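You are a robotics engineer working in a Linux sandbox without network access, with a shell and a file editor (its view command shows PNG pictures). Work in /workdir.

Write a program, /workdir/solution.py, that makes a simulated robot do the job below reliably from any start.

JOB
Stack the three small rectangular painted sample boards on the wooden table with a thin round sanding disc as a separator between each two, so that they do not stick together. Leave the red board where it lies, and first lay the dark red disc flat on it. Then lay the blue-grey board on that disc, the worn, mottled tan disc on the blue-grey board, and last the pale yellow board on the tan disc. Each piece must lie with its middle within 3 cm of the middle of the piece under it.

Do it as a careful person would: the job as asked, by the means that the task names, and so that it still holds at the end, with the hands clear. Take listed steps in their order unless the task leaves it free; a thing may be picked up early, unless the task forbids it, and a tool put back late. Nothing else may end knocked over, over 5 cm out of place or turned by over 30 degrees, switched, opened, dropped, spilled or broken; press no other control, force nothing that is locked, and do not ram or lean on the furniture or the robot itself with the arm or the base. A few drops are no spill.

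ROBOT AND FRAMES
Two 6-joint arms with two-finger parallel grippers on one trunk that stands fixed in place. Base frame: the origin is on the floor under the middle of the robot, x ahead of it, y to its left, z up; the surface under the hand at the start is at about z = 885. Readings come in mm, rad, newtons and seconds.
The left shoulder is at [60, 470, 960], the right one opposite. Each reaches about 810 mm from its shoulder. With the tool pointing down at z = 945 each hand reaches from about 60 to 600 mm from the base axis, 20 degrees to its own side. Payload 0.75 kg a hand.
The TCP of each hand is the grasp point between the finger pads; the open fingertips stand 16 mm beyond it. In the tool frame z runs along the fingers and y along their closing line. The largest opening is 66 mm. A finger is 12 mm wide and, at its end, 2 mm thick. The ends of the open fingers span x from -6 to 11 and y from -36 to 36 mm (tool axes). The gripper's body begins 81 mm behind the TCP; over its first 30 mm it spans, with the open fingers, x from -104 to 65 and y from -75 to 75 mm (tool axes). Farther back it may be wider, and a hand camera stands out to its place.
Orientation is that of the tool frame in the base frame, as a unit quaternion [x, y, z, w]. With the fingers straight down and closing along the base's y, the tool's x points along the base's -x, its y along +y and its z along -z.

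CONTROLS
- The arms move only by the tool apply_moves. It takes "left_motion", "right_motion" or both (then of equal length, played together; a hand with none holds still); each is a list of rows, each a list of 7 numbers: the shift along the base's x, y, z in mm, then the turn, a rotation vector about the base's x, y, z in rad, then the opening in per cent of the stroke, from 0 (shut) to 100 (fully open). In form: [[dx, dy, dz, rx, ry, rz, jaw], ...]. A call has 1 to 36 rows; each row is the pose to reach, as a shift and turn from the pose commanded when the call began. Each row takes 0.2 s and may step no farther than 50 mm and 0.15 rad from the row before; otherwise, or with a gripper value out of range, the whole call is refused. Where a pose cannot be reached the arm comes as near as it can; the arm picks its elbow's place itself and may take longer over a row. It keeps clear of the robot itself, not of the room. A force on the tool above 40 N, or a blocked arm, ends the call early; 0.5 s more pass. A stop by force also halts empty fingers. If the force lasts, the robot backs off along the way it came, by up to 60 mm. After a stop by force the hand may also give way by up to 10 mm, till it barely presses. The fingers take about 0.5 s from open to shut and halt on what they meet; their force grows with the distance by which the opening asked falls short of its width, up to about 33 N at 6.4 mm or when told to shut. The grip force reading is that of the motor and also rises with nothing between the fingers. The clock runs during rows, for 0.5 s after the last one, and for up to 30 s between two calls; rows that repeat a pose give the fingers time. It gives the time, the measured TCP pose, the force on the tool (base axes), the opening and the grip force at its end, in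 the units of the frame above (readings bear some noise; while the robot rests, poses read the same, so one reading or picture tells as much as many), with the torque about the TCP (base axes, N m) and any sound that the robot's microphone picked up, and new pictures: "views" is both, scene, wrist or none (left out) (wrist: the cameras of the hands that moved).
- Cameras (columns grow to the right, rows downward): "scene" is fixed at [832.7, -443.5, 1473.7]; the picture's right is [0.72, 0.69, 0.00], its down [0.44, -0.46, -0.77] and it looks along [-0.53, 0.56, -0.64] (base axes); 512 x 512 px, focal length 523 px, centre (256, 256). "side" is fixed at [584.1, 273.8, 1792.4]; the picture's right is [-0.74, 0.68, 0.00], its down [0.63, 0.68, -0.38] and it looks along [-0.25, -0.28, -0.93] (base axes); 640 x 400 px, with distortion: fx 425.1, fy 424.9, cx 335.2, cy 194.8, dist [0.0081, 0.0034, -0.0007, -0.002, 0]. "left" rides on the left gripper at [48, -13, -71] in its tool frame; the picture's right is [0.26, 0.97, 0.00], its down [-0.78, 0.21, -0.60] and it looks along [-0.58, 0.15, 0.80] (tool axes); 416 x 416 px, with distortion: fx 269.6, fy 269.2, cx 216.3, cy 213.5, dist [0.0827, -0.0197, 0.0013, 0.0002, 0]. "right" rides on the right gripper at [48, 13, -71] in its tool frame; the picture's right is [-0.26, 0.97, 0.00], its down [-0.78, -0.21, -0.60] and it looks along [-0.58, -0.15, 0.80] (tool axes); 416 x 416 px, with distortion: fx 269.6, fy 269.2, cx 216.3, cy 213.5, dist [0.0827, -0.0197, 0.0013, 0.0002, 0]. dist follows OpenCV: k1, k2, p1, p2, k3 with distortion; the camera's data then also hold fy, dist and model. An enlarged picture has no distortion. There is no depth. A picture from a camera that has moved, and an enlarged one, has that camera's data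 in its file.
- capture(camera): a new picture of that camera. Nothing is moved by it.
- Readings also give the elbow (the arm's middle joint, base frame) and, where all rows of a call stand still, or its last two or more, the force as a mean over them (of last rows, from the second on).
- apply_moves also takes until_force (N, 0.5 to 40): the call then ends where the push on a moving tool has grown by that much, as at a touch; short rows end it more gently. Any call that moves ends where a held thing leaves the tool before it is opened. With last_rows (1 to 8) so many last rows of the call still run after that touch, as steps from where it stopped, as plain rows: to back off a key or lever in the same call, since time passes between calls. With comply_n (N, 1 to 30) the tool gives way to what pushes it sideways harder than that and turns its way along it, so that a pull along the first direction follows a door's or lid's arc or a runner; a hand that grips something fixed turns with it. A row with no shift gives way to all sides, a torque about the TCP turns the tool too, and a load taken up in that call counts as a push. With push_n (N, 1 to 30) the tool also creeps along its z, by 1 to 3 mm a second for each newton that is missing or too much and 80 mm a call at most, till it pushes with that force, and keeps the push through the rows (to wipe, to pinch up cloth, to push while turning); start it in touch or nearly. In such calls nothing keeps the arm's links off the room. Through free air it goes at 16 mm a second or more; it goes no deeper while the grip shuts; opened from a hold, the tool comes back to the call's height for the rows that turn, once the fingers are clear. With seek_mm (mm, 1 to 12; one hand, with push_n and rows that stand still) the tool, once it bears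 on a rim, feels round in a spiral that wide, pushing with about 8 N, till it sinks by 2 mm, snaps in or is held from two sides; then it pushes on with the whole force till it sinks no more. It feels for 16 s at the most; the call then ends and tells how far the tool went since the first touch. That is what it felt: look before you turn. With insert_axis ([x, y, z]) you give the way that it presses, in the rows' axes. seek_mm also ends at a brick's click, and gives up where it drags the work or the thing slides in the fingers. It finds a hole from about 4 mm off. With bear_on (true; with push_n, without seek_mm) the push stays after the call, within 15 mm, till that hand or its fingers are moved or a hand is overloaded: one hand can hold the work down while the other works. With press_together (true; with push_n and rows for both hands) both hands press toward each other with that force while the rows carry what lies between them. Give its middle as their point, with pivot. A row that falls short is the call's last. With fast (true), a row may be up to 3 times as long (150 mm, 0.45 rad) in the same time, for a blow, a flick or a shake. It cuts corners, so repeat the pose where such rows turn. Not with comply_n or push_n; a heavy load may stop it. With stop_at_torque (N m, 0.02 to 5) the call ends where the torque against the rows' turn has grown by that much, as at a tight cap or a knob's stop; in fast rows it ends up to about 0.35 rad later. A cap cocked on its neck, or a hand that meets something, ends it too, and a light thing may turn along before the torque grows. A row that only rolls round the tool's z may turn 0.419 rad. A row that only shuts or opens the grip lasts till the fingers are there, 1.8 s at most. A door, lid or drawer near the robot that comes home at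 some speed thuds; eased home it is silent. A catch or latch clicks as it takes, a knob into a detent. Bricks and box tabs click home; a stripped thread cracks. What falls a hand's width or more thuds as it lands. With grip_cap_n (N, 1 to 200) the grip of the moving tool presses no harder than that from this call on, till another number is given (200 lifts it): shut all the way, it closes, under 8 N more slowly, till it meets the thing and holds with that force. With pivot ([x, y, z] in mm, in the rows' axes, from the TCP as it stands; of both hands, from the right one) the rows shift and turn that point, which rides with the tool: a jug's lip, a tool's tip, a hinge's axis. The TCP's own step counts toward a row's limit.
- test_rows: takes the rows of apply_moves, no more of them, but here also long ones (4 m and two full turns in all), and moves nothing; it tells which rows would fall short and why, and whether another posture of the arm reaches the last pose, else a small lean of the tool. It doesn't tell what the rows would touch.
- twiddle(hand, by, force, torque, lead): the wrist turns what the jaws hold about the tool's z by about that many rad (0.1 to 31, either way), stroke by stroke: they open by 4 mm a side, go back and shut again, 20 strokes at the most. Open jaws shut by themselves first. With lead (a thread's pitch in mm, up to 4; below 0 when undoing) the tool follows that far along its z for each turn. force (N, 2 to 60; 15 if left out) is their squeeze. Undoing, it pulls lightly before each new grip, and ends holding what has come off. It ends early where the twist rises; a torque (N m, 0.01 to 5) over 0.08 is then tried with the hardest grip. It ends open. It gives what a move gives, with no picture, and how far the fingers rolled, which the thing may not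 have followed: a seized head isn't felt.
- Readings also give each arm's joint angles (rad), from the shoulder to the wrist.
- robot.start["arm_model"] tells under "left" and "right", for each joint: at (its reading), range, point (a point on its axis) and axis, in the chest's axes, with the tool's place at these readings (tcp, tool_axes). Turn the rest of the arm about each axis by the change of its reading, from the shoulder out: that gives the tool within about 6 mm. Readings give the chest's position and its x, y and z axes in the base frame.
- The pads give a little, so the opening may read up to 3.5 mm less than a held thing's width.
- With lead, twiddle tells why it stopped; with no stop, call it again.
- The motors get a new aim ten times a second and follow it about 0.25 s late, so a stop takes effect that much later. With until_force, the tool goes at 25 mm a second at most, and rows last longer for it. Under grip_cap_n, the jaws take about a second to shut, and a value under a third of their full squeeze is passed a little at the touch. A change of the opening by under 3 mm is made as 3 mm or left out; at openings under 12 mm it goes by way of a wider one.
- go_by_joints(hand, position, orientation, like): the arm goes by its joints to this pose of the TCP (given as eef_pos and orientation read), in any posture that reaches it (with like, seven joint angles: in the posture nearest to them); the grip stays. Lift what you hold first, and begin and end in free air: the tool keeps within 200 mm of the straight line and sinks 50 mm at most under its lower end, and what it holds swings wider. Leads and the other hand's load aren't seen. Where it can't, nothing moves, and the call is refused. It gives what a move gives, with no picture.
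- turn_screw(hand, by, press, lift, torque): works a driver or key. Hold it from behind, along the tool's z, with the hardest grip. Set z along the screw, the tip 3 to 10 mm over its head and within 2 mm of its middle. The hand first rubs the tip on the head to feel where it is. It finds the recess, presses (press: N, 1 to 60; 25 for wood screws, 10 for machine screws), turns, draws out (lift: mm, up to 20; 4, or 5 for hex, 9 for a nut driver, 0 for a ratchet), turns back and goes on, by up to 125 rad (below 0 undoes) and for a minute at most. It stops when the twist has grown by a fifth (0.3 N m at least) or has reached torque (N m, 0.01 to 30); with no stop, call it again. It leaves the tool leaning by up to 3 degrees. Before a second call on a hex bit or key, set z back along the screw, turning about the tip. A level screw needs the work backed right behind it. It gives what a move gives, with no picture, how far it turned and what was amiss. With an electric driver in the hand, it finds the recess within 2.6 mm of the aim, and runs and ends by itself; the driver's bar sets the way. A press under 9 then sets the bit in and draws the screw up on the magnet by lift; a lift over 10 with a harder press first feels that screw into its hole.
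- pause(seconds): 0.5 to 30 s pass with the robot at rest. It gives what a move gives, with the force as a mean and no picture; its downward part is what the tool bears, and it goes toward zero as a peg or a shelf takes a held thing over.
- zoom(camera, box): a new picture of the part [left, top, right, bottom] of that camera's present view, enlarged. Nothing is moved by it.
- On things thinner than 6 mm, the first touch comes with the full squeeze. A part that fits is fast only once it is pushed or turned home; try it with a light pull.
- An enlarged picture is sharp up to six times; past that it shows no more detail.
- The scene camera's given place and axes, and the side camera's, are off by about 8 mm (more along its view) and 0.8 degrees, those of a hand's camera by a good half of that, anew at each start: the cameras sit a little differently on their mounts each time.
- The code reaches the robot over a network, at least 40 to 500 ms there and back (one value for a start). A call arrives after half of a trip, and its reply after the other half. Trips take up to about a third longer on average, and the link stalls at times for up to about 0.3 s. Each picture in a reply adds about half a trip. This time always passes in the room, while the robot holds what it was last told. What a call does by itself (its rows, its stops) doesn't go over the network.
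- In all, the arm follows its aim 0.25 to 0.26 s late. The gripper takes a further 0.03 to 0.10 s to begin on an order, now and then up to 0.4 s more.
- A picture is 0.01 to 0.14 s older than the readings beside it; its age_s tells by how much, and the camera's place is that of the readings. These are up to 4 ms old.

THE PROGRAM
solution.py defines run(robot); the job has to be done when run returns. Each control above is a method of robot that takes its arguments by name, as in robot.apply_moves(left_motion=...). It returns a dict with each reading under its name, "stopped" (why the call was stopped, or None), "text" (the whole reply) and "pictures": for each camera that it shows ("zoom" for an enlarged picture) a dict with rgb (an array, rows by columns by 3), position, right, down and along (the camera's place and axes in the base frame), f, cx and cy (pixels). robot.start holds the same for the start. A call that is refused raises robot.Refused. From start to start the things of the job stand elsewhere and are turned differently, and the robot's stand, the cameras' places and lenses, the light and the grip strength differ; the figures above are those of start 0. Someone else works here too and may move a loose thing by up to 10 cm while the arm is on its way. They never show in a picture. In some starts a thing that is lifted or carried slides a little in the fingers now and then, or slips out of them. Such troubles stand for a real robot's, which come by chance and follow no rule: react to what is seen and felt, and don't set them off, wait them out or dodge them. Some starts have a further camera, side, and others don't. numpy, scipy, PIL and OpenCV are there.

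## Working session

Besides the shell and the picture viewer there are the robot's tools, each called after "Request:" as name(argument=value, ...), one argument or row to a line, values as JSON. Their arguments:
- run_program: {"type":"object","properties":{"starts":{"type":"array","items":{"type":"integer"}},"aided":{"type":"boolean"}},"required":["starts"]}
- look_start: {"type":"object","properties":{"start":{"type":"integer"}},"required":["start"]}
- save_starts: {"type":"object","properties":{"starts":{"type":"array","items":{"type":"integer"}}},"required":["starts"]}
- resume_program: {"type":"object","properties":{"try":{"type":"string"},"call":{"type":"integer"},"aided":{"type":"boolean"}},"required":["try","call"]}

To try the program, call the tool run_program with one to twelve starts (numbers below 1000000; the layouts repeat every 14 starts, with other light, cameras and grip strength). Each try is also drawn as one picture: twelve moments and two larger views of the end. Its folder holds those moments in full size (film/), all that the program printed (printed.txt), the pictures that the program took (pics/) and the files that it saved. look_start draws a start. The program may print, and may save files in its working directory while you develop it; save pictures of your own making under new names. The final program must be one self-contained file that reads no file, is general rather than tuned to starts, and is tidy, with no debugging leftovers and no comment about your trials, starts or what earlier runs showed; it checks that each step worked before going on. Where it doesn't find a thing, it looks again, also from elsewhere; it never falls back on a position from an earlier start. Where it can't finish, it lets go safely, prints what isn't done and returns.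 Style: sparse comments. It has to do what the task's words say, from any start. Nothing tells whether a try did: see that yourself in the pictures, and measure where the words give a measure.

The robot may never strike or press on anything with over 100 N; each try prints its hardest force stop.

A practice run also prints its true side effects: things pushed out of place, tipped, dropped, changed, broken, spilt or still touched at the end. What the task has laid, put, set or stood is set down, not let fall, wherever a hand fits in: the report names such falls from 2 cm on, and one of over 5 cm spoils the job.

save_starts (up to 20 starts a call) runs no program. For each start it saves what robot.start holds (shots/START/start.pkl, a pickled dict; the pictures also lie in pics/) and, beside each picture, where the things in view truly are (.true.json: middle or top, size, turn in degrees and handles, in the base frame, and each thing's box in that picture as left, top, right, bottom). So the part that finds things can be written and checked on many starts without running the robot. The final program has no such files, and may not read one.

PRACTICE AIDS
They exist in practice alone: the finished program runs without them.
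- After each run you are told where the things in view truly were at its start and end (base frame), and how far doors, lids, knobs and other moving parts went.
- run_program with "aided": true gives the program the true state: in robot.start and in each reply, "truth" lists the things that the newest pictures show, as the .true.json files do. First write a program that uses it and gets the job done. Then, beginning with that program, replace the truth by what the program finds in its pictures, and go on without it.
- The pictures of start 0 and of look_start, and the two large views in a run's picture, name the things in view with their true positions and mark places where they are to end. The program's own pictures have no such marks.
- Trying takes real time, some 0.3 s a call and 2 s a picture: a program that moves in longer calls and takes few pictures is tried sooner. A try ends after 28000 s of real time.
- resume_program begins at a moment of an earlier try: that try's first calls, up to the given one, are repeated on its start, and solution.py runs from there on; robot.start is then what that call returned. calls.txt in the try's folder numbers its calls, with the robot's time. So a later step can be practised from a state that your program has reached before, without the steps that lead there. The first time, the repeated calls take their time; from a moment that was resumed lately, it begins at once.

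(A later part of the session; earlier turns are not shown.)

View /workdir/view/a.png

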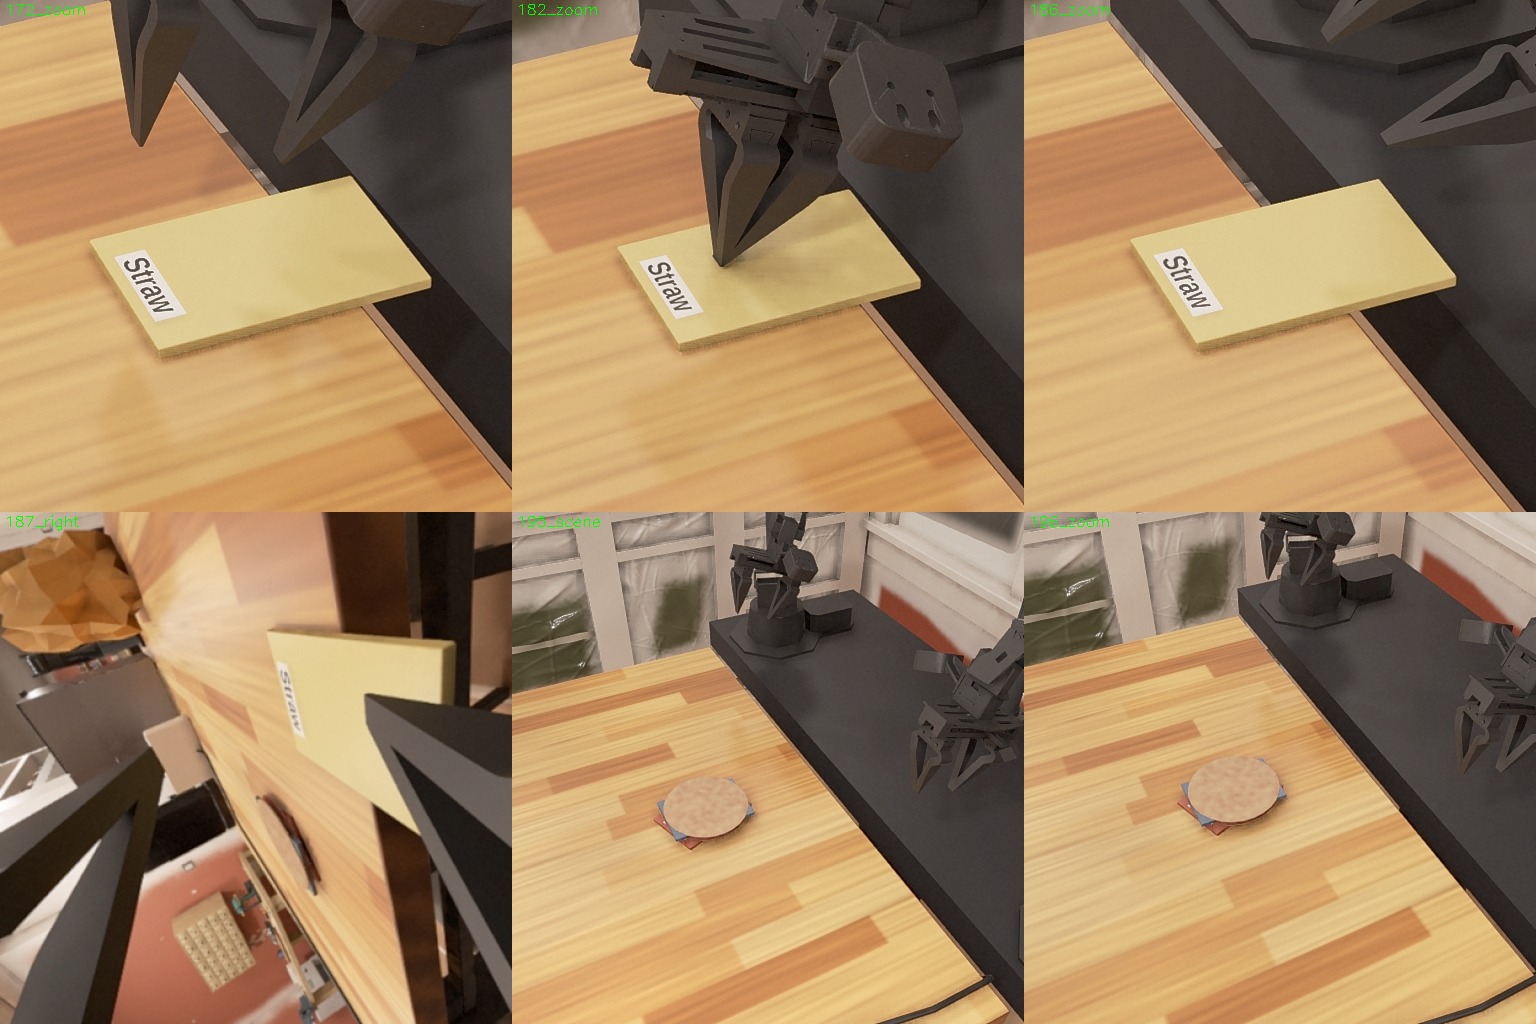

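```bash
cd /workdir; wc -l src/*.py dev/*; cat dev/build.sh; cat dev/dbg.py
```

```text
  280 src/a_vision.py
  279 src/b_arm.py
  476 src/c_job.py
   55 dev/base.py
    4 dev/build.sh
   23 dev/col.py
   58 dev/dbg.py
   23 dev/kin.py
   20 dev/lib.py
   36 dev/probe_drag.py
   39 dev/probe_kp.py
   13 dev/sheet.py
    3 dev/show.sh
   38 dev/t_depth.py
   14 dev/t_edge.py
    8 dev/t_edge_view.py
   17 dev/t_find.py
   41 dev/t_fing.py
   13 dev/t_kp.py
   15 dev/t_lag.py
   16 dev/t_reach.py
   41 dev/t_sag.py
   32 dev/tips.py
 1544 total
#!/bin/bash
cd /workdir
cat src/a_vision.py src/b_arm.py src/c_job.py dev/dbg.py > solution.py
python3 -c "import runpy; runpy.run_path('solution.py')"


# ---- development tail
_R = {}
_NAMES = dict(zip(ORDER, ['brick', 'new', 'slate', 'used', 'straw']))
np.set_printoptions(precision=1, suppress=True, linewidth=220)
def _true(piece):
    for t in _R.get('truth') or []:
        if t['name'].startswith(_NAMES[piece]): return t
def _box(piece):
    v = _R['job'].scene; c = np.array(_true(piece)['centre']); h = [h for h in _R['job'].hands if h.p[2] < 1020]
    c = h[0].p + [35, 0, -20] if h else c
    uv = v.project(c); half = 120 * v.focal[0] / np.linalg.norm(c - v.pos)
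    k = np.clip(uv - half, 0, v.size - 2 * half)
    return [int(x) for x in (*k, *(k + 2 * half))]
_init = Job.__init__
def _job_init(self, robot):
    _init(self, robot); _R['job'] = self
Job.__init__ = _job_init
def _fmt(a):
    if isinstance(a, float): return f'{a:.2f}'
    if isinstance(a, (list, tuple)): return '(' + ' '.join(_fmt(v) for v in a) + ')'
    return str(a)
_DEEP = False
def _out(s):
    with open('log.txt', 'a') as f: f.write(s + '\n')
_print = print
def print(*a):
    s = ' '.join(str(v) for v in a); _out(s); _print(s[:150])
def log(*a, poses=None, truth=None):
    out = f"[{_R['n']} {_R.get('clock', 0):.0f}s] " + ' '.join(_fmt(v) for v in a)
    if truth is not None and _R.get("aided") and _DEEP:
        _R['robot'].zoom(camera='scene', box=_box(truth)); t = _true(truth)
        out += f" TRUE {t and (t['centre'], t['yaw'], t['tilt'])}"
    for piece, pose in (poses or {}).items():
        t = _true(piece)
        if pose is None: out += f' {_NAMES[piece]}=None'; continue
        c = pose.p - pose.R.apply([0, 0, piece.thick / 2]); tilt = np.degrees(np.arccos(min(1, pose.R.apply(UP)[2])))
        out += f" {_NAMES[piece]}={c}" + (f" tilt {tilt:.0f}" if tilt > .5 else '') + (f" err{c - t['centre']} y{t['yaw']:.0f} t{t['tilt']}" if t else '')
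    _out(out)
class _Spy:
    def __init__(s, r): s._r = r; s.start = r.start; s.Refused = r.Refused
    def __getattr__(s, k):
        f = getattr(s._r, k)
        def g(**kw):
            _R['n'] += 1
            o = f(**kw)
            if o.get('truth') is not None: _R['truth'] = o['truth']
            if 'clock' in o: _R['clock'] = o['clock']
            if o.get('stopped'): print('STOPPED', o['stopped'])
            for line in o['text'].split('\n'):
                if 'reach' in line or 'sound' in line or 'thud' in line: print('NOTE', _R['n'], line)
            return o
        return g
_run = run
def run(robot):
    _R.update(n=0, robot=_Spy(robot), aided='truth' in robot.start, truth=robot.start.get('truth'))
    _run(_R['robot'])
```

```bash
cd /workdir; cat src/a_vision.py
```

```text
"""Stacks three sample boards with a sanding disc between each two.

Every piece is wider than the jaws. It is slid part way over the table's front
edge, taken by its faces, carried low and lowered on to the stack on one finger.
"""
from collections import namedtuple

import cv2
import numpy as np
from scipy.spatial.transform import Rotation as Rot

TABLE = 885.0
UP = np.array([0.0, 0.0, 1.0])

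# tone: log(R/G), log(B/G) and log brightness, less those of the wood
Piece = namedtuple("Piece", "name round length width thick tone weight")
RED_BOARD = Piece("red board", False, 125, 85, 6, (0.39, 0.21, -0.30), (1.0, 0.6, 0.3))
RED_DISC = Piece("dark red disc", True, 128, 128, 2, (0.35, 0.24, -0.38), (1.0, 0.6, 0.3))
BLUE_BOARD = Piece("blue-grey board", False, 125, 85, 6, (-0.39, 0.64, -0.25), (0.7, 0.6, 0.35))
TAN_DISC = Piece("tan disc", True, 128, 128, 2, (-0.02, 0.24, 0.0), (0.8, 1.3, 0.5))
YELLOW_BOARD = Piece("pale yellow board", False, 125, 85, 6, (-0.17, 0.05, 0.17), (1.8, 0.5, 0.5))
ORDER = (RED_BOARD, RED_DISC, BLUE_BOARD, TAN_DISC, YELLOW_BOARD)

# p: middle of the top face; R: x along the length, z out of the face
Pose = namedtuple("Pose", "p R")


def unit(v):
    v = np.asarray(v, float)
    return v / np.maximum(np.linalg.norm(v, axis=-1, keepdims=True), 1e-9)


def flat(angle):
    return np.array([np.cos(angle), np.sin(angle), 0.0])


def gap(a, b):
    return float(np.hypot(a[0] - b[0], a[1] - b[1]))


def sample(image, uv):
    shape = uv.shape[:-1]
    grid = np.clip(uv - 0.5, -9, 9999).reshape(shape[0], -1, 2).astype(np.float32)
    out = cv2.remap(image, grid, None, cv2.INTER_LINEAR, borderMode=cv2.BORDER_REPLICATE)
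    return out.reshape(shape + image.shape[2:])


class View:
    """A picture with its camera."""

    def __init__(self, picture):
        self.pos = np.array(picture["position"], float)
        self.axes = Rot.from_matrix([picture[k] for k in ("right", "down", "along")]).as_matrix()
        self.focal = np.array([picture["f"], picture.get("fy") or picture["f"]], float)
        self.centre = np.array([picture["cx"], picture["cy"]], float)
        self.dist = picture.get("dist")
        self.rgb = cv2.GaussianBlur(np.asarray(picture["rgb"], np.float32), (0, 0), 0.8)
        self.size = np.array(self.rgb.shape[1::-1])
        log = np.log(cv2.GaussianBlur(self.rgb, (0, 0), 0.7) + 6)
        self.tone = np.dstack([log[..., 0] - log[..., 1], log[..., 2] - log[..., 1], log.mean(-1)])
        self.wood = None

    def project(self, points):
        local = (np.asarray(points, float) - self.pos) @ self.axes.T
        xy = local[..., :2] / np.maximum(local[..., 2:], 1.0)
        if self.dist is not None:
            k1, k2, p1, p2, k3 = self.dist
            x, y = xy[..., 0], xy[..., 1]
            r = np.minimum(x * x + y * y, 2.0)
            gain = 1 + r * (k1 + r * (k2 + r * k3))
            xy = np.stack([x * gain + 2 * p1 * x * y + p2 * (r + 2 * x * x),
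                           y * gain + p1 * (r + 2 * y * y) + 2 * p2 * x * y], -1)
        return self.centre + self.focal * xy

    def shows(self, uv, margin=2):
        return np.all((uv > margin) & (uv < self.size - margin), axis=-1)

    def find_wood(self):
        x, y = np.meshgrid(np.arange(320, 760, 6.0), np.arange(-340, 420, 6.0))
        uv = self.project(np.dstack([x, y, np.full_like(x, TABLE)]))
        tone = sample(self.tone, uv)[self.shows(uv)]
        warm = tone[(tone[:, 1] < -0.25) & (tone[:, 0] < 0.6) & (tone[:, 2] > 3.9)]
        self.wood = np.median(warm if len(warm) > 40 else self.tone.reshape(-1, 3), axis=0)

    def unlike(self, piece, tone=None):
        """Per pixel, 0 for the piece's colour up to 1 for any other."""
        tone = self.wood + piece.tone if tone is None else tone
        far = np.linalg.norm((self.tone - tone) * piece.weight, axis=-1)
        return (far ** 2 / (far ** 2 + 0.17 ** 2)).astype(np.float32)

    def not_table(self):
        grey = np.clip((self.tone[..., 1] - self.wood[1] - 0.10) / 0.2, 0, 1)
        dark = np.clip((self.wood[2] - self.tone[..., 2] - 0.35) / 0.5, 0, 1)
        return np.maximum(grey, dark).astype(np.float32)


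def polyline(corners, step):
    """Points along the corners, and the way that the line runs at each."""
    points, ways = [], []
    for a, b in zip(corners[:-1], corners[1:]):
        n = max(2, int(np.linalg.norm(b - a) / step))
        points.append(a + np.outer((np.arange(n) + 0.5) / n, b - a))
        ways.append(np.tile(unit(b - a), (n, 1)))
    return np.vstack(points), np.vstack(ways)


def outline(piece, pose):
    """Points on the rim of the top face, the tangents there and the outward normals."""
    if piece.round:
        a = np.linspace(0, 2 * np.pi, 96, endpoint=False)
        points = np.column_stack([np.cos(a), np.sin(a), 0 * a]) * piece.length / 2
        ways = np.cross(UP, unit(points))
    else:
        signs = np.array([[1, 1, 0], [-1, 1, 0], [-1, -1, 0], [1, -1, 0], [1, 1, 0]])
        points, ways = polyline(signs * [piece.length / 2, piece.width / 2, 0], 4.3)
    return pose.p + pose.R.apply(points), pose.R.apply(ways), pose.R.apply(np.cross(ways, UP))


def shifted(x, pivot, points):
    return pivot + x[:3] + Rot.from_rotvec(x[3:]).apply(points - pivot)


def find_edges(view, uv, normal, unlike, reach):
    """Offsets along the normals to the nearest strong edge, and their strengths."""
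    t = np.arange(-reach - 2, reach + 2.01, 0.5)
    line = uv[:, None] + t[None, :, None] * normal[:, None]
    if reach > 3:
        profile = sample(unlike, line)
        slope = profile[:, 8:] - profile[:, :-8]
    else:
        profile = sample(view.rgb, line)
        slope = np.linalg.norm(profile[:, 6:-2] - profile[:, 2:-6], axis=-1) / 40
    t = t[4:-4]
    best = np.argmax(slope * np.exp(-0.5 * (t / reach) ** 2), axis=1)
    rows = np.arange(len(uv))
    k = np.clip(best, 1, len(t) - 2)
    a, b, c = slope[rows, k - 1], slope[rows, k], slope[rows, k + 1]
    offset = t[k] + 0.25 * np.clip((c - a) / np.maximum(2 * b - a - c, 1e-6), -2, 2)
    seen = view.shows(uv + offset[:, None] * normal) & view.shows(uv)
    return offset, np.clip(b / 0.3, 0, 1) * seen


def fit(view, contours, pivot, spread, reaches, start=None):
    """Moves the contours, as one body, on to their edges in the picture.

    A contour is (points, tangents, normals, unlike). spread is the expected size of the
    shift (mm) and the turn about pivot (rad). Gives that move and each contour's support.
    """
    spread = np.maximum(np.asarray(spread, float), 1e-6)
    x = np.zeros(6) if start is None else np.array(start, float)
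    points, ways, outs = (np.vstack([c[i] for c in contours]) for i in range(3))
    ends = np.cumsum([0] + [len(c[0]) for c in contours])
    parts = [slice(a, b) for a, b in zip(ends[:-1], ends[1:])]

    def place(x):
        uv, ahead, beside = (view.project(shifted(x, pivot, points + d)) for d in (0, ways, outs))
        normal = unit((ahead - uv)[:, ::-1] * [1, -1])
        return uv, normal * np.sign(np.sum(normal * (beside - uv), axis=1))[:, None]

    for reach in reaches:
        uv, normal = place(x)
        found = [find_edges(view, uv[s], normal[s], c[3], reach) for s, c in zip(parts, contours)]
        offset, strength = (np.concatenate(v) for v in zip(*found))
        steps = np.diag([0.1] * 3 + [0.001] * 3)
        slope = np.column_stack([np.sum((view.project(shifted(x + d, pivot, points)) - uv) * normal, axis=1)
                                 / d.sum() for d in steps]) * spread
        noise, change = 0.8 + 0.3 * reach, np.zeros(6)
        for tolerance in (1.0, 0.6, 0.35, 0.25, 0.25):
            w = strength / (1 + ((offset - slope @ change) / (tolerance * reach)) ** 2) ** 2 / noise ** 2
            change = np.linalg.solve(slope.T @ (slope * w[:, None]) + np.eye(6),
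                                     slope.T @ (w * offset) - x / spread)
        x = x + change * spread

    uv, normal = place(x)
    support = []
    for s, c in zip(parts, contours):
        offset, strength = find_edges(view, uv[s], normal[s], c[3], 3)
        rise = sample(c[3], uv[s] + 3 * normal[s]) - sample(c[3], uv[s] - 3 * normal[s])
        found = np.sum((np.abs(offset) < 1.5) & (strength > 0.4) & (rise > 0.06))
        support.append(float(found / max(view.shows(uv[s]).sum(), 0.6 * len(offset), 1)))
    return x, support


def moved(pose, x, pivot):
    return Pose(shifted(x, pivot, pose.p), Rot.from_rotvec(x[3:]) * pose.R)


def face_tone(view, piece, pose):
    points = outline(piece, pose)[0]
    uv = view.project(np.vstack([pose.p + k * (points - pose.p) for k in (0.3, 0.5, 0.7)]))
    tone = sample(view.tone, uv)[view.shows(uv)]
    return np.median(tone, axis=0) if len(tone) else view.wood + piece.tone


def settle(view, piece, pose, spread, reach):
    """Refines a piece's pose; gives it with the share of its rim that was seen."""
    contour = outline(piece, pose) + (view.unlike(piece),)
    x, _ = fit(view, [contour], pose.p, spread, (reach, reach, max(4, reach / 2)))
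    contour = contour[:3] + (view.unlike(piece, face_tone(view, piece, moved(pose, x, pose.p))),)
    x, support = fit(view, [contour], pose.p, spread, (max(4, reach / 3), 4, 2.5, 2), x)
    return moved(pose, x, pose.p), support[0]


def candidates(view, piece, z, near=None, radius=None):
    """The likeliest places of a piece that lies flat with its top at z."""
    cell = 2.5
    low, high = np.array([150.0, -540.0]), np.array([880.0, 640.0])
    if near is not None:
        low, high = near[:2] - radius - 85, near[:2] + radius + 85
    x, y = np.meshgrid(*(np.arange(a, b, cell) for a, b in zip(low, high)), indexing="ij")
    uv = view.project(np.dstack([x, y, np.full_like(x, z)]))
    seen = view.shows(uv).astype(np.float32)
    unlike = cv2.GaussianBlur(sample(view.unlike(piece), uv), (0, 0), 1.0)
    grad = np.stack(np.gradient(unlike)) * seen
    grad = (grad / np.sqrt((grad ** 2).sum(0) + 0.04 ** 2)).astype(np.float32)
    # Near a known place, what the dark hand hides counts neither for nor against the piece.
    lit = seen * (sample(view.tone, uv)[..., 2] > view.wood[2] - (9 if near is None else 0.95))
    best, yaws = np.full(x.shape, -9.0), np.zeros(x.shape)
    for yaw in [0.0] if piece.round else np.radians(np.arange(0, 180, 6)):
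        points, _, outs = outline(piece, Pose(np.zeros(3), Rot.from_rotvec(yaw * UP)))
        kernels = np.zeros((4, 65, 65), np.float32)
        for scale, k, value in ((1, 0, outs[:, 0]), (1, 1, outs[:, 1]), (0.8, 2, 0.5), (0.4, 2, 0.5), (0.9, 3, 1)):
            i, j = np.round(points[:, :2].T * scale / cell).astype(int) + 32
            np.add.at(kernels[k], (i, j), value / len(points))
        rim_x, rim_y, face, shown = (cv2.filter2D(image, -1, kernel, borderType=cv2.BORDER_REPLICATE)
                                     for image, kernel in zip((*grad, unlike * lit, lit), kernels))
        score = (rim_x + rim_y - 0.5 * face) / np.maximum(0.15 + 0.85 * shown, 0.5)
        yaws[score > best] = yaw
        best = np.maximum(best, score)
    if near is not None:
        best[np.hypot(x - near[0], y - near[1]) > radius] = -9
    for _ in range(3):
        k = np.unravel_index(np.argmax(best), best.shape)
        if best[k] < 0.05:
            return
        yield Pose(np.array([x[k], y[k], z]), Rot.from_rotvec(yaws[k] * UP)), best[k]
        best[np.hypot(x - x[k], y - y[k]) < 30] = -9


def find_table_edge(view):
    """The front edge as x = a + b * y, or None: the innermost line that runs right across."""
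    x, y = np.meshgrid(np.arange(190, 420, 0.5), np.arange(-300, 380, 6.0))
    uv = view.project(np.dstack([x, y, np.full_like(x, TABLE)]))
    rgb, seen = sample(view.rgb, uv), view.shows(uv)
    step = np.linalg.norm(rgb[:, 8:] - rgb[:, :-8], axis=-1) / np.exp(view.wood[2])
    step[~(seen[:, 8:] & seen[:, :-8])] = np.nan
    at, y = x[0, 4:-4], y[:, 0]

    def strength(b):
        rows = np.sort([np.interp(at + b * v, at, row) for v, row in zip(y, step)], axis=0)
        count = np.isfinite(rows).sum(axis=0)
        return np.where(count > 30, rows[(0.25 * count).astype(int), np.arange(len(at))], 0)

    b = max(np.arange(-0.1, 0.101, 0.004), key=lambda b: np.sum(strength(b) ** 3))
    s = strength(b)
    peaks = [k for k in range(5, len(at) - 5) if s[k] > 0.05 and s[k] == s[k - 5:k + 6].max()]
    if not peaks:
        return None
    a = at[peaks[-1]]
    contour = edge_line((a, b), -300, 380) + (view.not_table(),)
    move, _ = fit(view, [contour], np.array([a, 0, TABLE]), (2, 0, 0, 0, 0, 0.005), (2, 1.5))
    return a + move[0], b - move[5]


def edge_line(edge, y0, y1):
    points, ways = polyline(np.array([[edge[0] + edge[1] * y, y, TABLE] for y in (y0, y1)]), 6.0)
    return points, ways, np.cross(UP, ways)


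def finger_outline(opening):
    """The outline of both fingertips as a hand's camera sees them, in tool axes."""
    parts = []
    for side in (-1, 1):
        y = opening / 2
        for ends, out in (([[14.3, y + 9.6, -8], [8.5, y + 2, 16]], (1, 0, 0)),
                          ([[8.5, y, 16], [-1.3, y, 16]], (0, -side, 0)),
                          ([[-1.3, y, 16], [-7.8, y + 1.2, -8]], (0, -side, 0))):
            points, ways = polyline(np.array(ends) * [1, side, 1], 1.2)
            parts.append((points, ways, np.tile(out, (len(points), 1))))
    return tuple(np.vstack(v) for v in zip(*parts))
```

```bash
cd /workdir; cat src/b_arm.py
```

```text
JOINTS = [0, 1, 3, 4, 5, 6]
STROKE = 66.0
TIP = 16.0
FINGERTIP = np.array([3.6, 0, TIP])
PRESS_FORCE = 7.0
STIFFNESS = 1.5
SAG = 0.049
PRESS_TILT, GRIP_TILT, LEAVE_TILT = np.radians([65, 28, 30])


class Trouble(Exception):
    """A step did not work."""


def grip_frame(side, tilt, heading):
    """Fingers along heading and tilted down by tilt, one above the other."""
    along = flat(heading) * np.cos(tilt) - UP * np.sin(tilt)
    closing = side * (flat(heading) * np.sin(tilt) + UP * np.cos(tilt))
    return Rot.from_matrix(np.column_stack([np.cross(closing, along), closing, along]))


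def finger_front(R, height, direction):
    """How far the shut fingers, so high above their tip, stand out along a direction."""
    tips = R.apply([[x, y, 0] for x in (-5, 5) for y in (-2, 2)])
    edges = R.apply([[x, y, -24] for x in (-6, 6) for y in (-7.6, 7.6)])
    rise = np.maximum(height + tips[:, 2].min() - tips[:, 2], 0) / edges[:, 2]
    return float(((tips + rise[:, None] * edges) @ direction).max())


class Hand:
    """One arm. Its poses are readings plus the error that its camera last showed."""

    def __init__(self, robot, name):
        self.robot, self.name = robot, name
        self.side = 1 if name == "left" else -1
        start = robot.start
        model = start["arm_model"][name]
        origin, chest = np.array(start["chest position"]), np.array(start["chest axes"])
        self.at = np.array(model["at"])[JOINTS]
        self.limits = np.array(model["range"])[JOINTS]
        self.joint_points = origin + np.array(model["point"])[JOINTS] @ chest
        self.joint_axes = unit(np.array(model["axis"])[JOINTS] @ chest)
        self.tool = Pose(origin + np.array(model["tcp"]) @ chest,
                         Rot.from_matrix((np.array(model["tool_axes"]) @ chest).T))
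        self.lead = np.zeros(6)
        self.jaw = 100.0
        self.empty = None
        self.grip = None
        self.way_out = []
        self.forget_error()
        self.read(start)
        self.aim, self.sink = self.p, 0.0
        camera = View(start["pictures"][name])
        camera.find_wood()
        self.wood = camera.wood
        self.mount = (self.R.inv().apply(camera.pos - self.p), camera.axes @ self.R.as_matrix())
        self.mount_known = False

    def forget_error(self):
        self.error = Pose(np.zeros(3), Rot.identity())

    def read(self, reply):
        self.reading = Pose(np.array(reply[self.name + "_eef_pos"], float),
                            Rot.from_quat(reply[self.name + "_orientation"]))
        self.q = np.array(reply[self.name + "_joint angles"], float)[JOINTS]
        self.width = reply[self.name + "_width"]
        self.squeeze = reply[self.name + "_finger_force"]
        self.force = np.array(reply[self.name + "_wrist_force"], float)

    @property
    def p(self):
        return self.reading.p + self.error.p

    @property
    def R(self):
        return self.error.R * self.reading.R

    @property
    def held(self):
        return Pose(self.p + self.R.apply(self.grip.p), self.R * self.grip.R)

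    def lower_finger(self, depth, jaw):
        """The point on the lower finger's face, depth behind its tip, in tool axes."""
        return np.array([3.6, -self.side * (jaw / 200 * STROKE + 0.05 * depth), TIP - depth])

    def on_lower_finger(self, point, depth, tilt, heading, jaw):
        """The waypoint that puts that point of the lower finger at a given point."""
        R = grip_frame(self.side, tilt, heading)
        return point - R.apply(self.lower_finger(depth, jaw)), R, jaw

    def forward(self, q):
        turn, shift, axes, points = np.eye(3), np.zeros(3), [], []
        for axis, point, angle in zip(self.joint_axes, self.joint_points, q - self.at):
            axes.append(turn @ axis)
            points.append(turn @ point + shift)
            step = cv2.Rodrigues(axes[-1] * angle)[0]
            turn, shift = step @ turn, step @ (shift - points[-1]) + points[-1]
        p = turn @ self.tool.p + shift
        jacobian = np.vstack([np.cross(axes, p - np.array(points)).T, 200 * np.array(axes).T])
        return Pose(p, Rot.from_matrix(turn) * self.tool.R), jacobian

    def inverse(self, goal, q):
        for _ in range(40):
            pose, jacobian = self.forward(q)
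            miss = np.r_[goal.p - pose.p, 200 * (goal.R * pose.R.inv()).as_rotvec()]
            if np.linalg.norm(miss) < 0.1:
                break
            step = np.linalg.solve(jacobian.T @ jacobian + 25 * np.eye(6), jacobian.T @ miss)
            q = q + step / max(1, np.abs(step).max() / 0.3)
        return q, np.linalg.norm(miss)

    def reaches(self, p, R, elbow=0.6):
        """Whether the pose lies well clear of joint limits, a straight elbow and a straight wrist."""
        q, miss = self.inverse(Pose(p, R), np.array([1.1, 0.3, 1.7, -0.7, 1.2, 0.0]))
        inside = np.all((q > self.limits[:, 0] + 0.12) & (q < self.limits[:, 1] - 0.12))
        return miss < 1 and inside and q[2] > elbow and q[4] > 0.35

    def rows(self, way, step, turn):
        """Rows through the waypoints (p, R, jaw). The aim makes up for friction and sag."""
        here = Pose(self.p, self.R)
        model = self.forward(self.q)[0]
        origin = self.forward(self.q + self.lead)[0]
        p0, R0, q, lead, last = here.p, here.R, self.q, self.lead, np.zeros(7)
        to_reading = self.error.R.inv()
        for p1, R1, jaw in way:
            spin = (R1 * R0.inv()).as_rotvec()
            n = int(max(1, np.ceil(np.linalg.norm(p1 - p0) / step), np.ceil(np.linalg.norm(spin) / turn)))
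            for share in np.arange(1, n + 1) / n:
                p, R = p0 + share * (p1 - p0), Rot.from_rotvec(share * spin) * R0
                goal = Pose(model.p + p - here.p, to_reading * R * self.reading.R.inv() * model.R)
                q_next, miss = self.inverse(goal, q)
                if miss > 5:
                    raise Trouble(f"the {self.name} hand cannot reach {np.round(p)}")
                radius = gap(goal.p, self.joint_points[0])
                lag = np.array([3.5, 6 + 0.027 * radius, 7, 4, 3, 4]) / 1000
                lead = np.clip(lead + 6 * (q_next - q), -lag, lag)
                aim = self.forward(q_next + lead)[0]
                droop = SAG * (radius - gap(model.p, self.joint_points[0]))
                row = np.r_[aim.p - origin.p + droop * UP, (aim.R * origin.R.inv()).as_rotvec(), jaw]
                change = np.r_[(row - last)[:6], 0]
                # A stretched arm that moves fast reads its own friction as a collision.
                haste = abs(q_next[2] - q[2]) / np.clip(0.12 * q_next[2] - 0.06, 0.03, 0.2)
                extra = int(max(np.linalg.norm(change[:3]) / 42, np.linalg.norm(change[3:]) / 0.13, haste))
                for k in range(extra, -1, -1):
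                    yield row - change * k / (extra + 1), lead
                q, last = q_next, row
            p0, R0 = p1, R1

    def play(self, rows):
        motion = [[float(v) for v in row] for row in rows]
        try:
            reply = self.robot.apply_moves(**{self.name + "_motion": motion}, views="none")
        except self.robot.Refused as refusal:
            raise Trouble(f"a move was refused: {refusal}") from refusal
        self.read(reply)
        self.jaw = motion[-1][6]
        if reply["stopped"]:
            self.lead = np.zeros(6)
            raise Trouble(f"the {self.name} hand was stopped: {reply['stopped']}")

    def follow(self, way, step=20.0, turn=0.08):
        plan = list(self.rows(way, step, turn))
        base = np.zeros(7)
        for first in range(0, len(plan), 36):
            part = plan[first:first + 36]
            back = Rot.from_rotvec(base[3:6]).inv()
            self.lead = part[-1][1]
            self.play([[*(row[:3] - base[:3]), *(Rot.from_rotvec(row[3:6]) * back).as_rotvec(), row[6]]
                       for row, _ in part])
            base = part[-1][0]

    def go(self, p, R=None, jaw=None, step=20.0, within=None):
        R, jaw = self.R if R is None else R, self.jaw if jaw is None else jaw
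        self.follow([(p, R, jaw)], step)
        for _ in range(3 if within else 0):
            if np.linalg.norm(p - self.p) < within and (R * self.R.inv()).magnitude() < 0.025:
                break
            self.follow([(p, R, jaw)], 8.0)

    def park(self):
        self.forget_error()
        self.follow([(np.array([*self.p[:2], max(self.p[2], 975)]), self.R, self.jaw),
                     (np.array([215.0, 250.0 * self.side, 1040.0]), grip_frame(self.side, PRESS_TILT, 0), 100)])

    def withdraw(self):
        """Backs out from whatever the fingers are at, and parks."""
        way, self.way_out, self.grip = self.way_out, [], None
        if way:
            self.follow(way, 8.0)
        self.park()

    def set_jaw(self, *openings):
        self.play([[0, 0, 0, 0, 0, 0, jaw] for jaw in openings])

    def shut_empty(self):
        self.set_jaw(0, 0)
        self.empty = (self.width, self.squeeze)

    def holds(self):
        return self.width > self.empty[0] + 0.35 or self.squeeze > 1.2 * self.empty[1]

    def press_frame(self, points, elbow):
        """The steepest frame in which the fingertips reach all these points, or None."""
        for tilt, heading in ((65, 0), (58, -15), (52, -20), (75, 15)):
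            R = grip_frame(self.side, np.radians(tilt), self.side * np.radians(heading))
            if all(self.reaches(point - R.apply(FINGERTIP), R, elbow) for point in points):
                return R
        return None

    def press(self, z):
        """Lowers the fingertips, expected to touch with the TCP at z, till they stop following."""
        self.follow([(np.array([*self.p[:2], z + 9]), self.R, 0)], 5.0)
        short = 0.0
        while self.p[2] > z - 16:
            before = self.p[2]
            self.follow([(self.p - 4 * UP, self.R, 0)], 4.0)
            sunk = before - self.p[2]
            log("press", self.p[2] - z, self.force)
            short = short + 4 - sunk if sunk < 3 else 0.0
            if short > 4.5 and sunk < 1.5:
                self.aim, self.sink = self.p - short * UP, 12.0
                return
        raise Trouble("the fingertips found nothing to press on")

    def steer(self, aims, step):
        """Moves the aim, which in contact lies off the hand's pose, through these points."""
        self.follow([(self.p + aim - self.aim, self.R, self.jaw) for aim in aims], step)
        self.aim = aims[-1]

    def drag(self, goal):
        """Draws the pressing fingertips level to a point, keeping their push about steady."""
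        stages = int(np.ceil((gap(goal, self.p) - 3) / 55))
        for left in range(stages, 0, -1):
            way = (goal - self.p) * [1, 1, 0] / left
            self.steer([self.p + way + 3 * unit(way) - self.sink * UP], 12.0 if np.linalg.norm(way) > 30 else 6.0)
            log("drag", self.p, "strain", self.aim - self.p, self.force)
            self.sink = np.clip(self.sink + np.clip(0.7 * (PRESS_FORCE - self.force[2]) / STIFFNESS, -5, 5), 5, 24)

    def let_up(self):
        self.steer([self.p - 0.5 * self.sink * UP, self.p + 12 * UP, self.p + 50 * UP], 14.0)

    def view(self, picture=None):
        """The hand camera's picture, placed by the hand's pose."""
        if picture is None:
            picture = self.robot.capture(camera=self.name)["pictures"][self.name]
        view = View(picture)
        view.wood = self.wood
        if not self.mount_known and self.width > 60:
            view.pos, view.axes = self.mount
            light = np.clip((view.tone[..., 2] - view.wood[2] + 1.2) / 0.6, 0, 1).astype(np.float32)
            x, support = fit(view, [finger_outline(self.width) + (light,)], view.pos,
                             (4, 4, 4, 0.005, 0.005, 0.005), (35, 25, 12, 6, 3, 2))
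            if support[0] > 0.8:
                self.mount = (view.pos - x[:3], view.axes @ Rot.from_rotvec(x[3:]).as_matrix())
                self.mount_known = True
        view.pos = self.p + self.R.apply(self.mount[0])
        view.axes = self.mount[1] @ self.R.as_matrix().T
        return view

    def correct(self, x):
        """Takes in a fit by which the world seemed moved by x about the TCP."""
        back = Rot.from_rotvec(x[3:]).inv()
        self.error = Pose(self.error.p - back.apply(x[:3]), back * self.error.R)


def fit_widely(view, things, others, pivot, spread):
    """Fits pieces and other contours, as one body, from several first guesses."""
    contours = [outline(piece, pose) + (view.unlike(piece),) for piece, pose in things] + others
    shares = np.array([1.0] * len(things) + [0.5] * len(others))
    tries = []
    for start in [np.zeros(3)] + [k * 1.2 * spread[0] * axis for axis in view.axes[:2] for k in (-1, 1)]:
        x, _ = fit(view, contours, pivot, spread, (40, 28, 16, 8), np.r_[start, 0, 0, 0])
        tuned = [outline(piece, pose) + (view.unlike(piece, face_tone(view, piece, moved(pose, x, pivot))),)
                 for piece, pose in things]
        x, support = fit(view, tuned + others, pivot, spread, (12, 7, 4, 2.5, 2), x)
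        tries.append((shares @ support - 0.01 * np.sum((x / spread) ** 2), x, support))
    return max(tries, key=lambda t: t[0])[1:]
```

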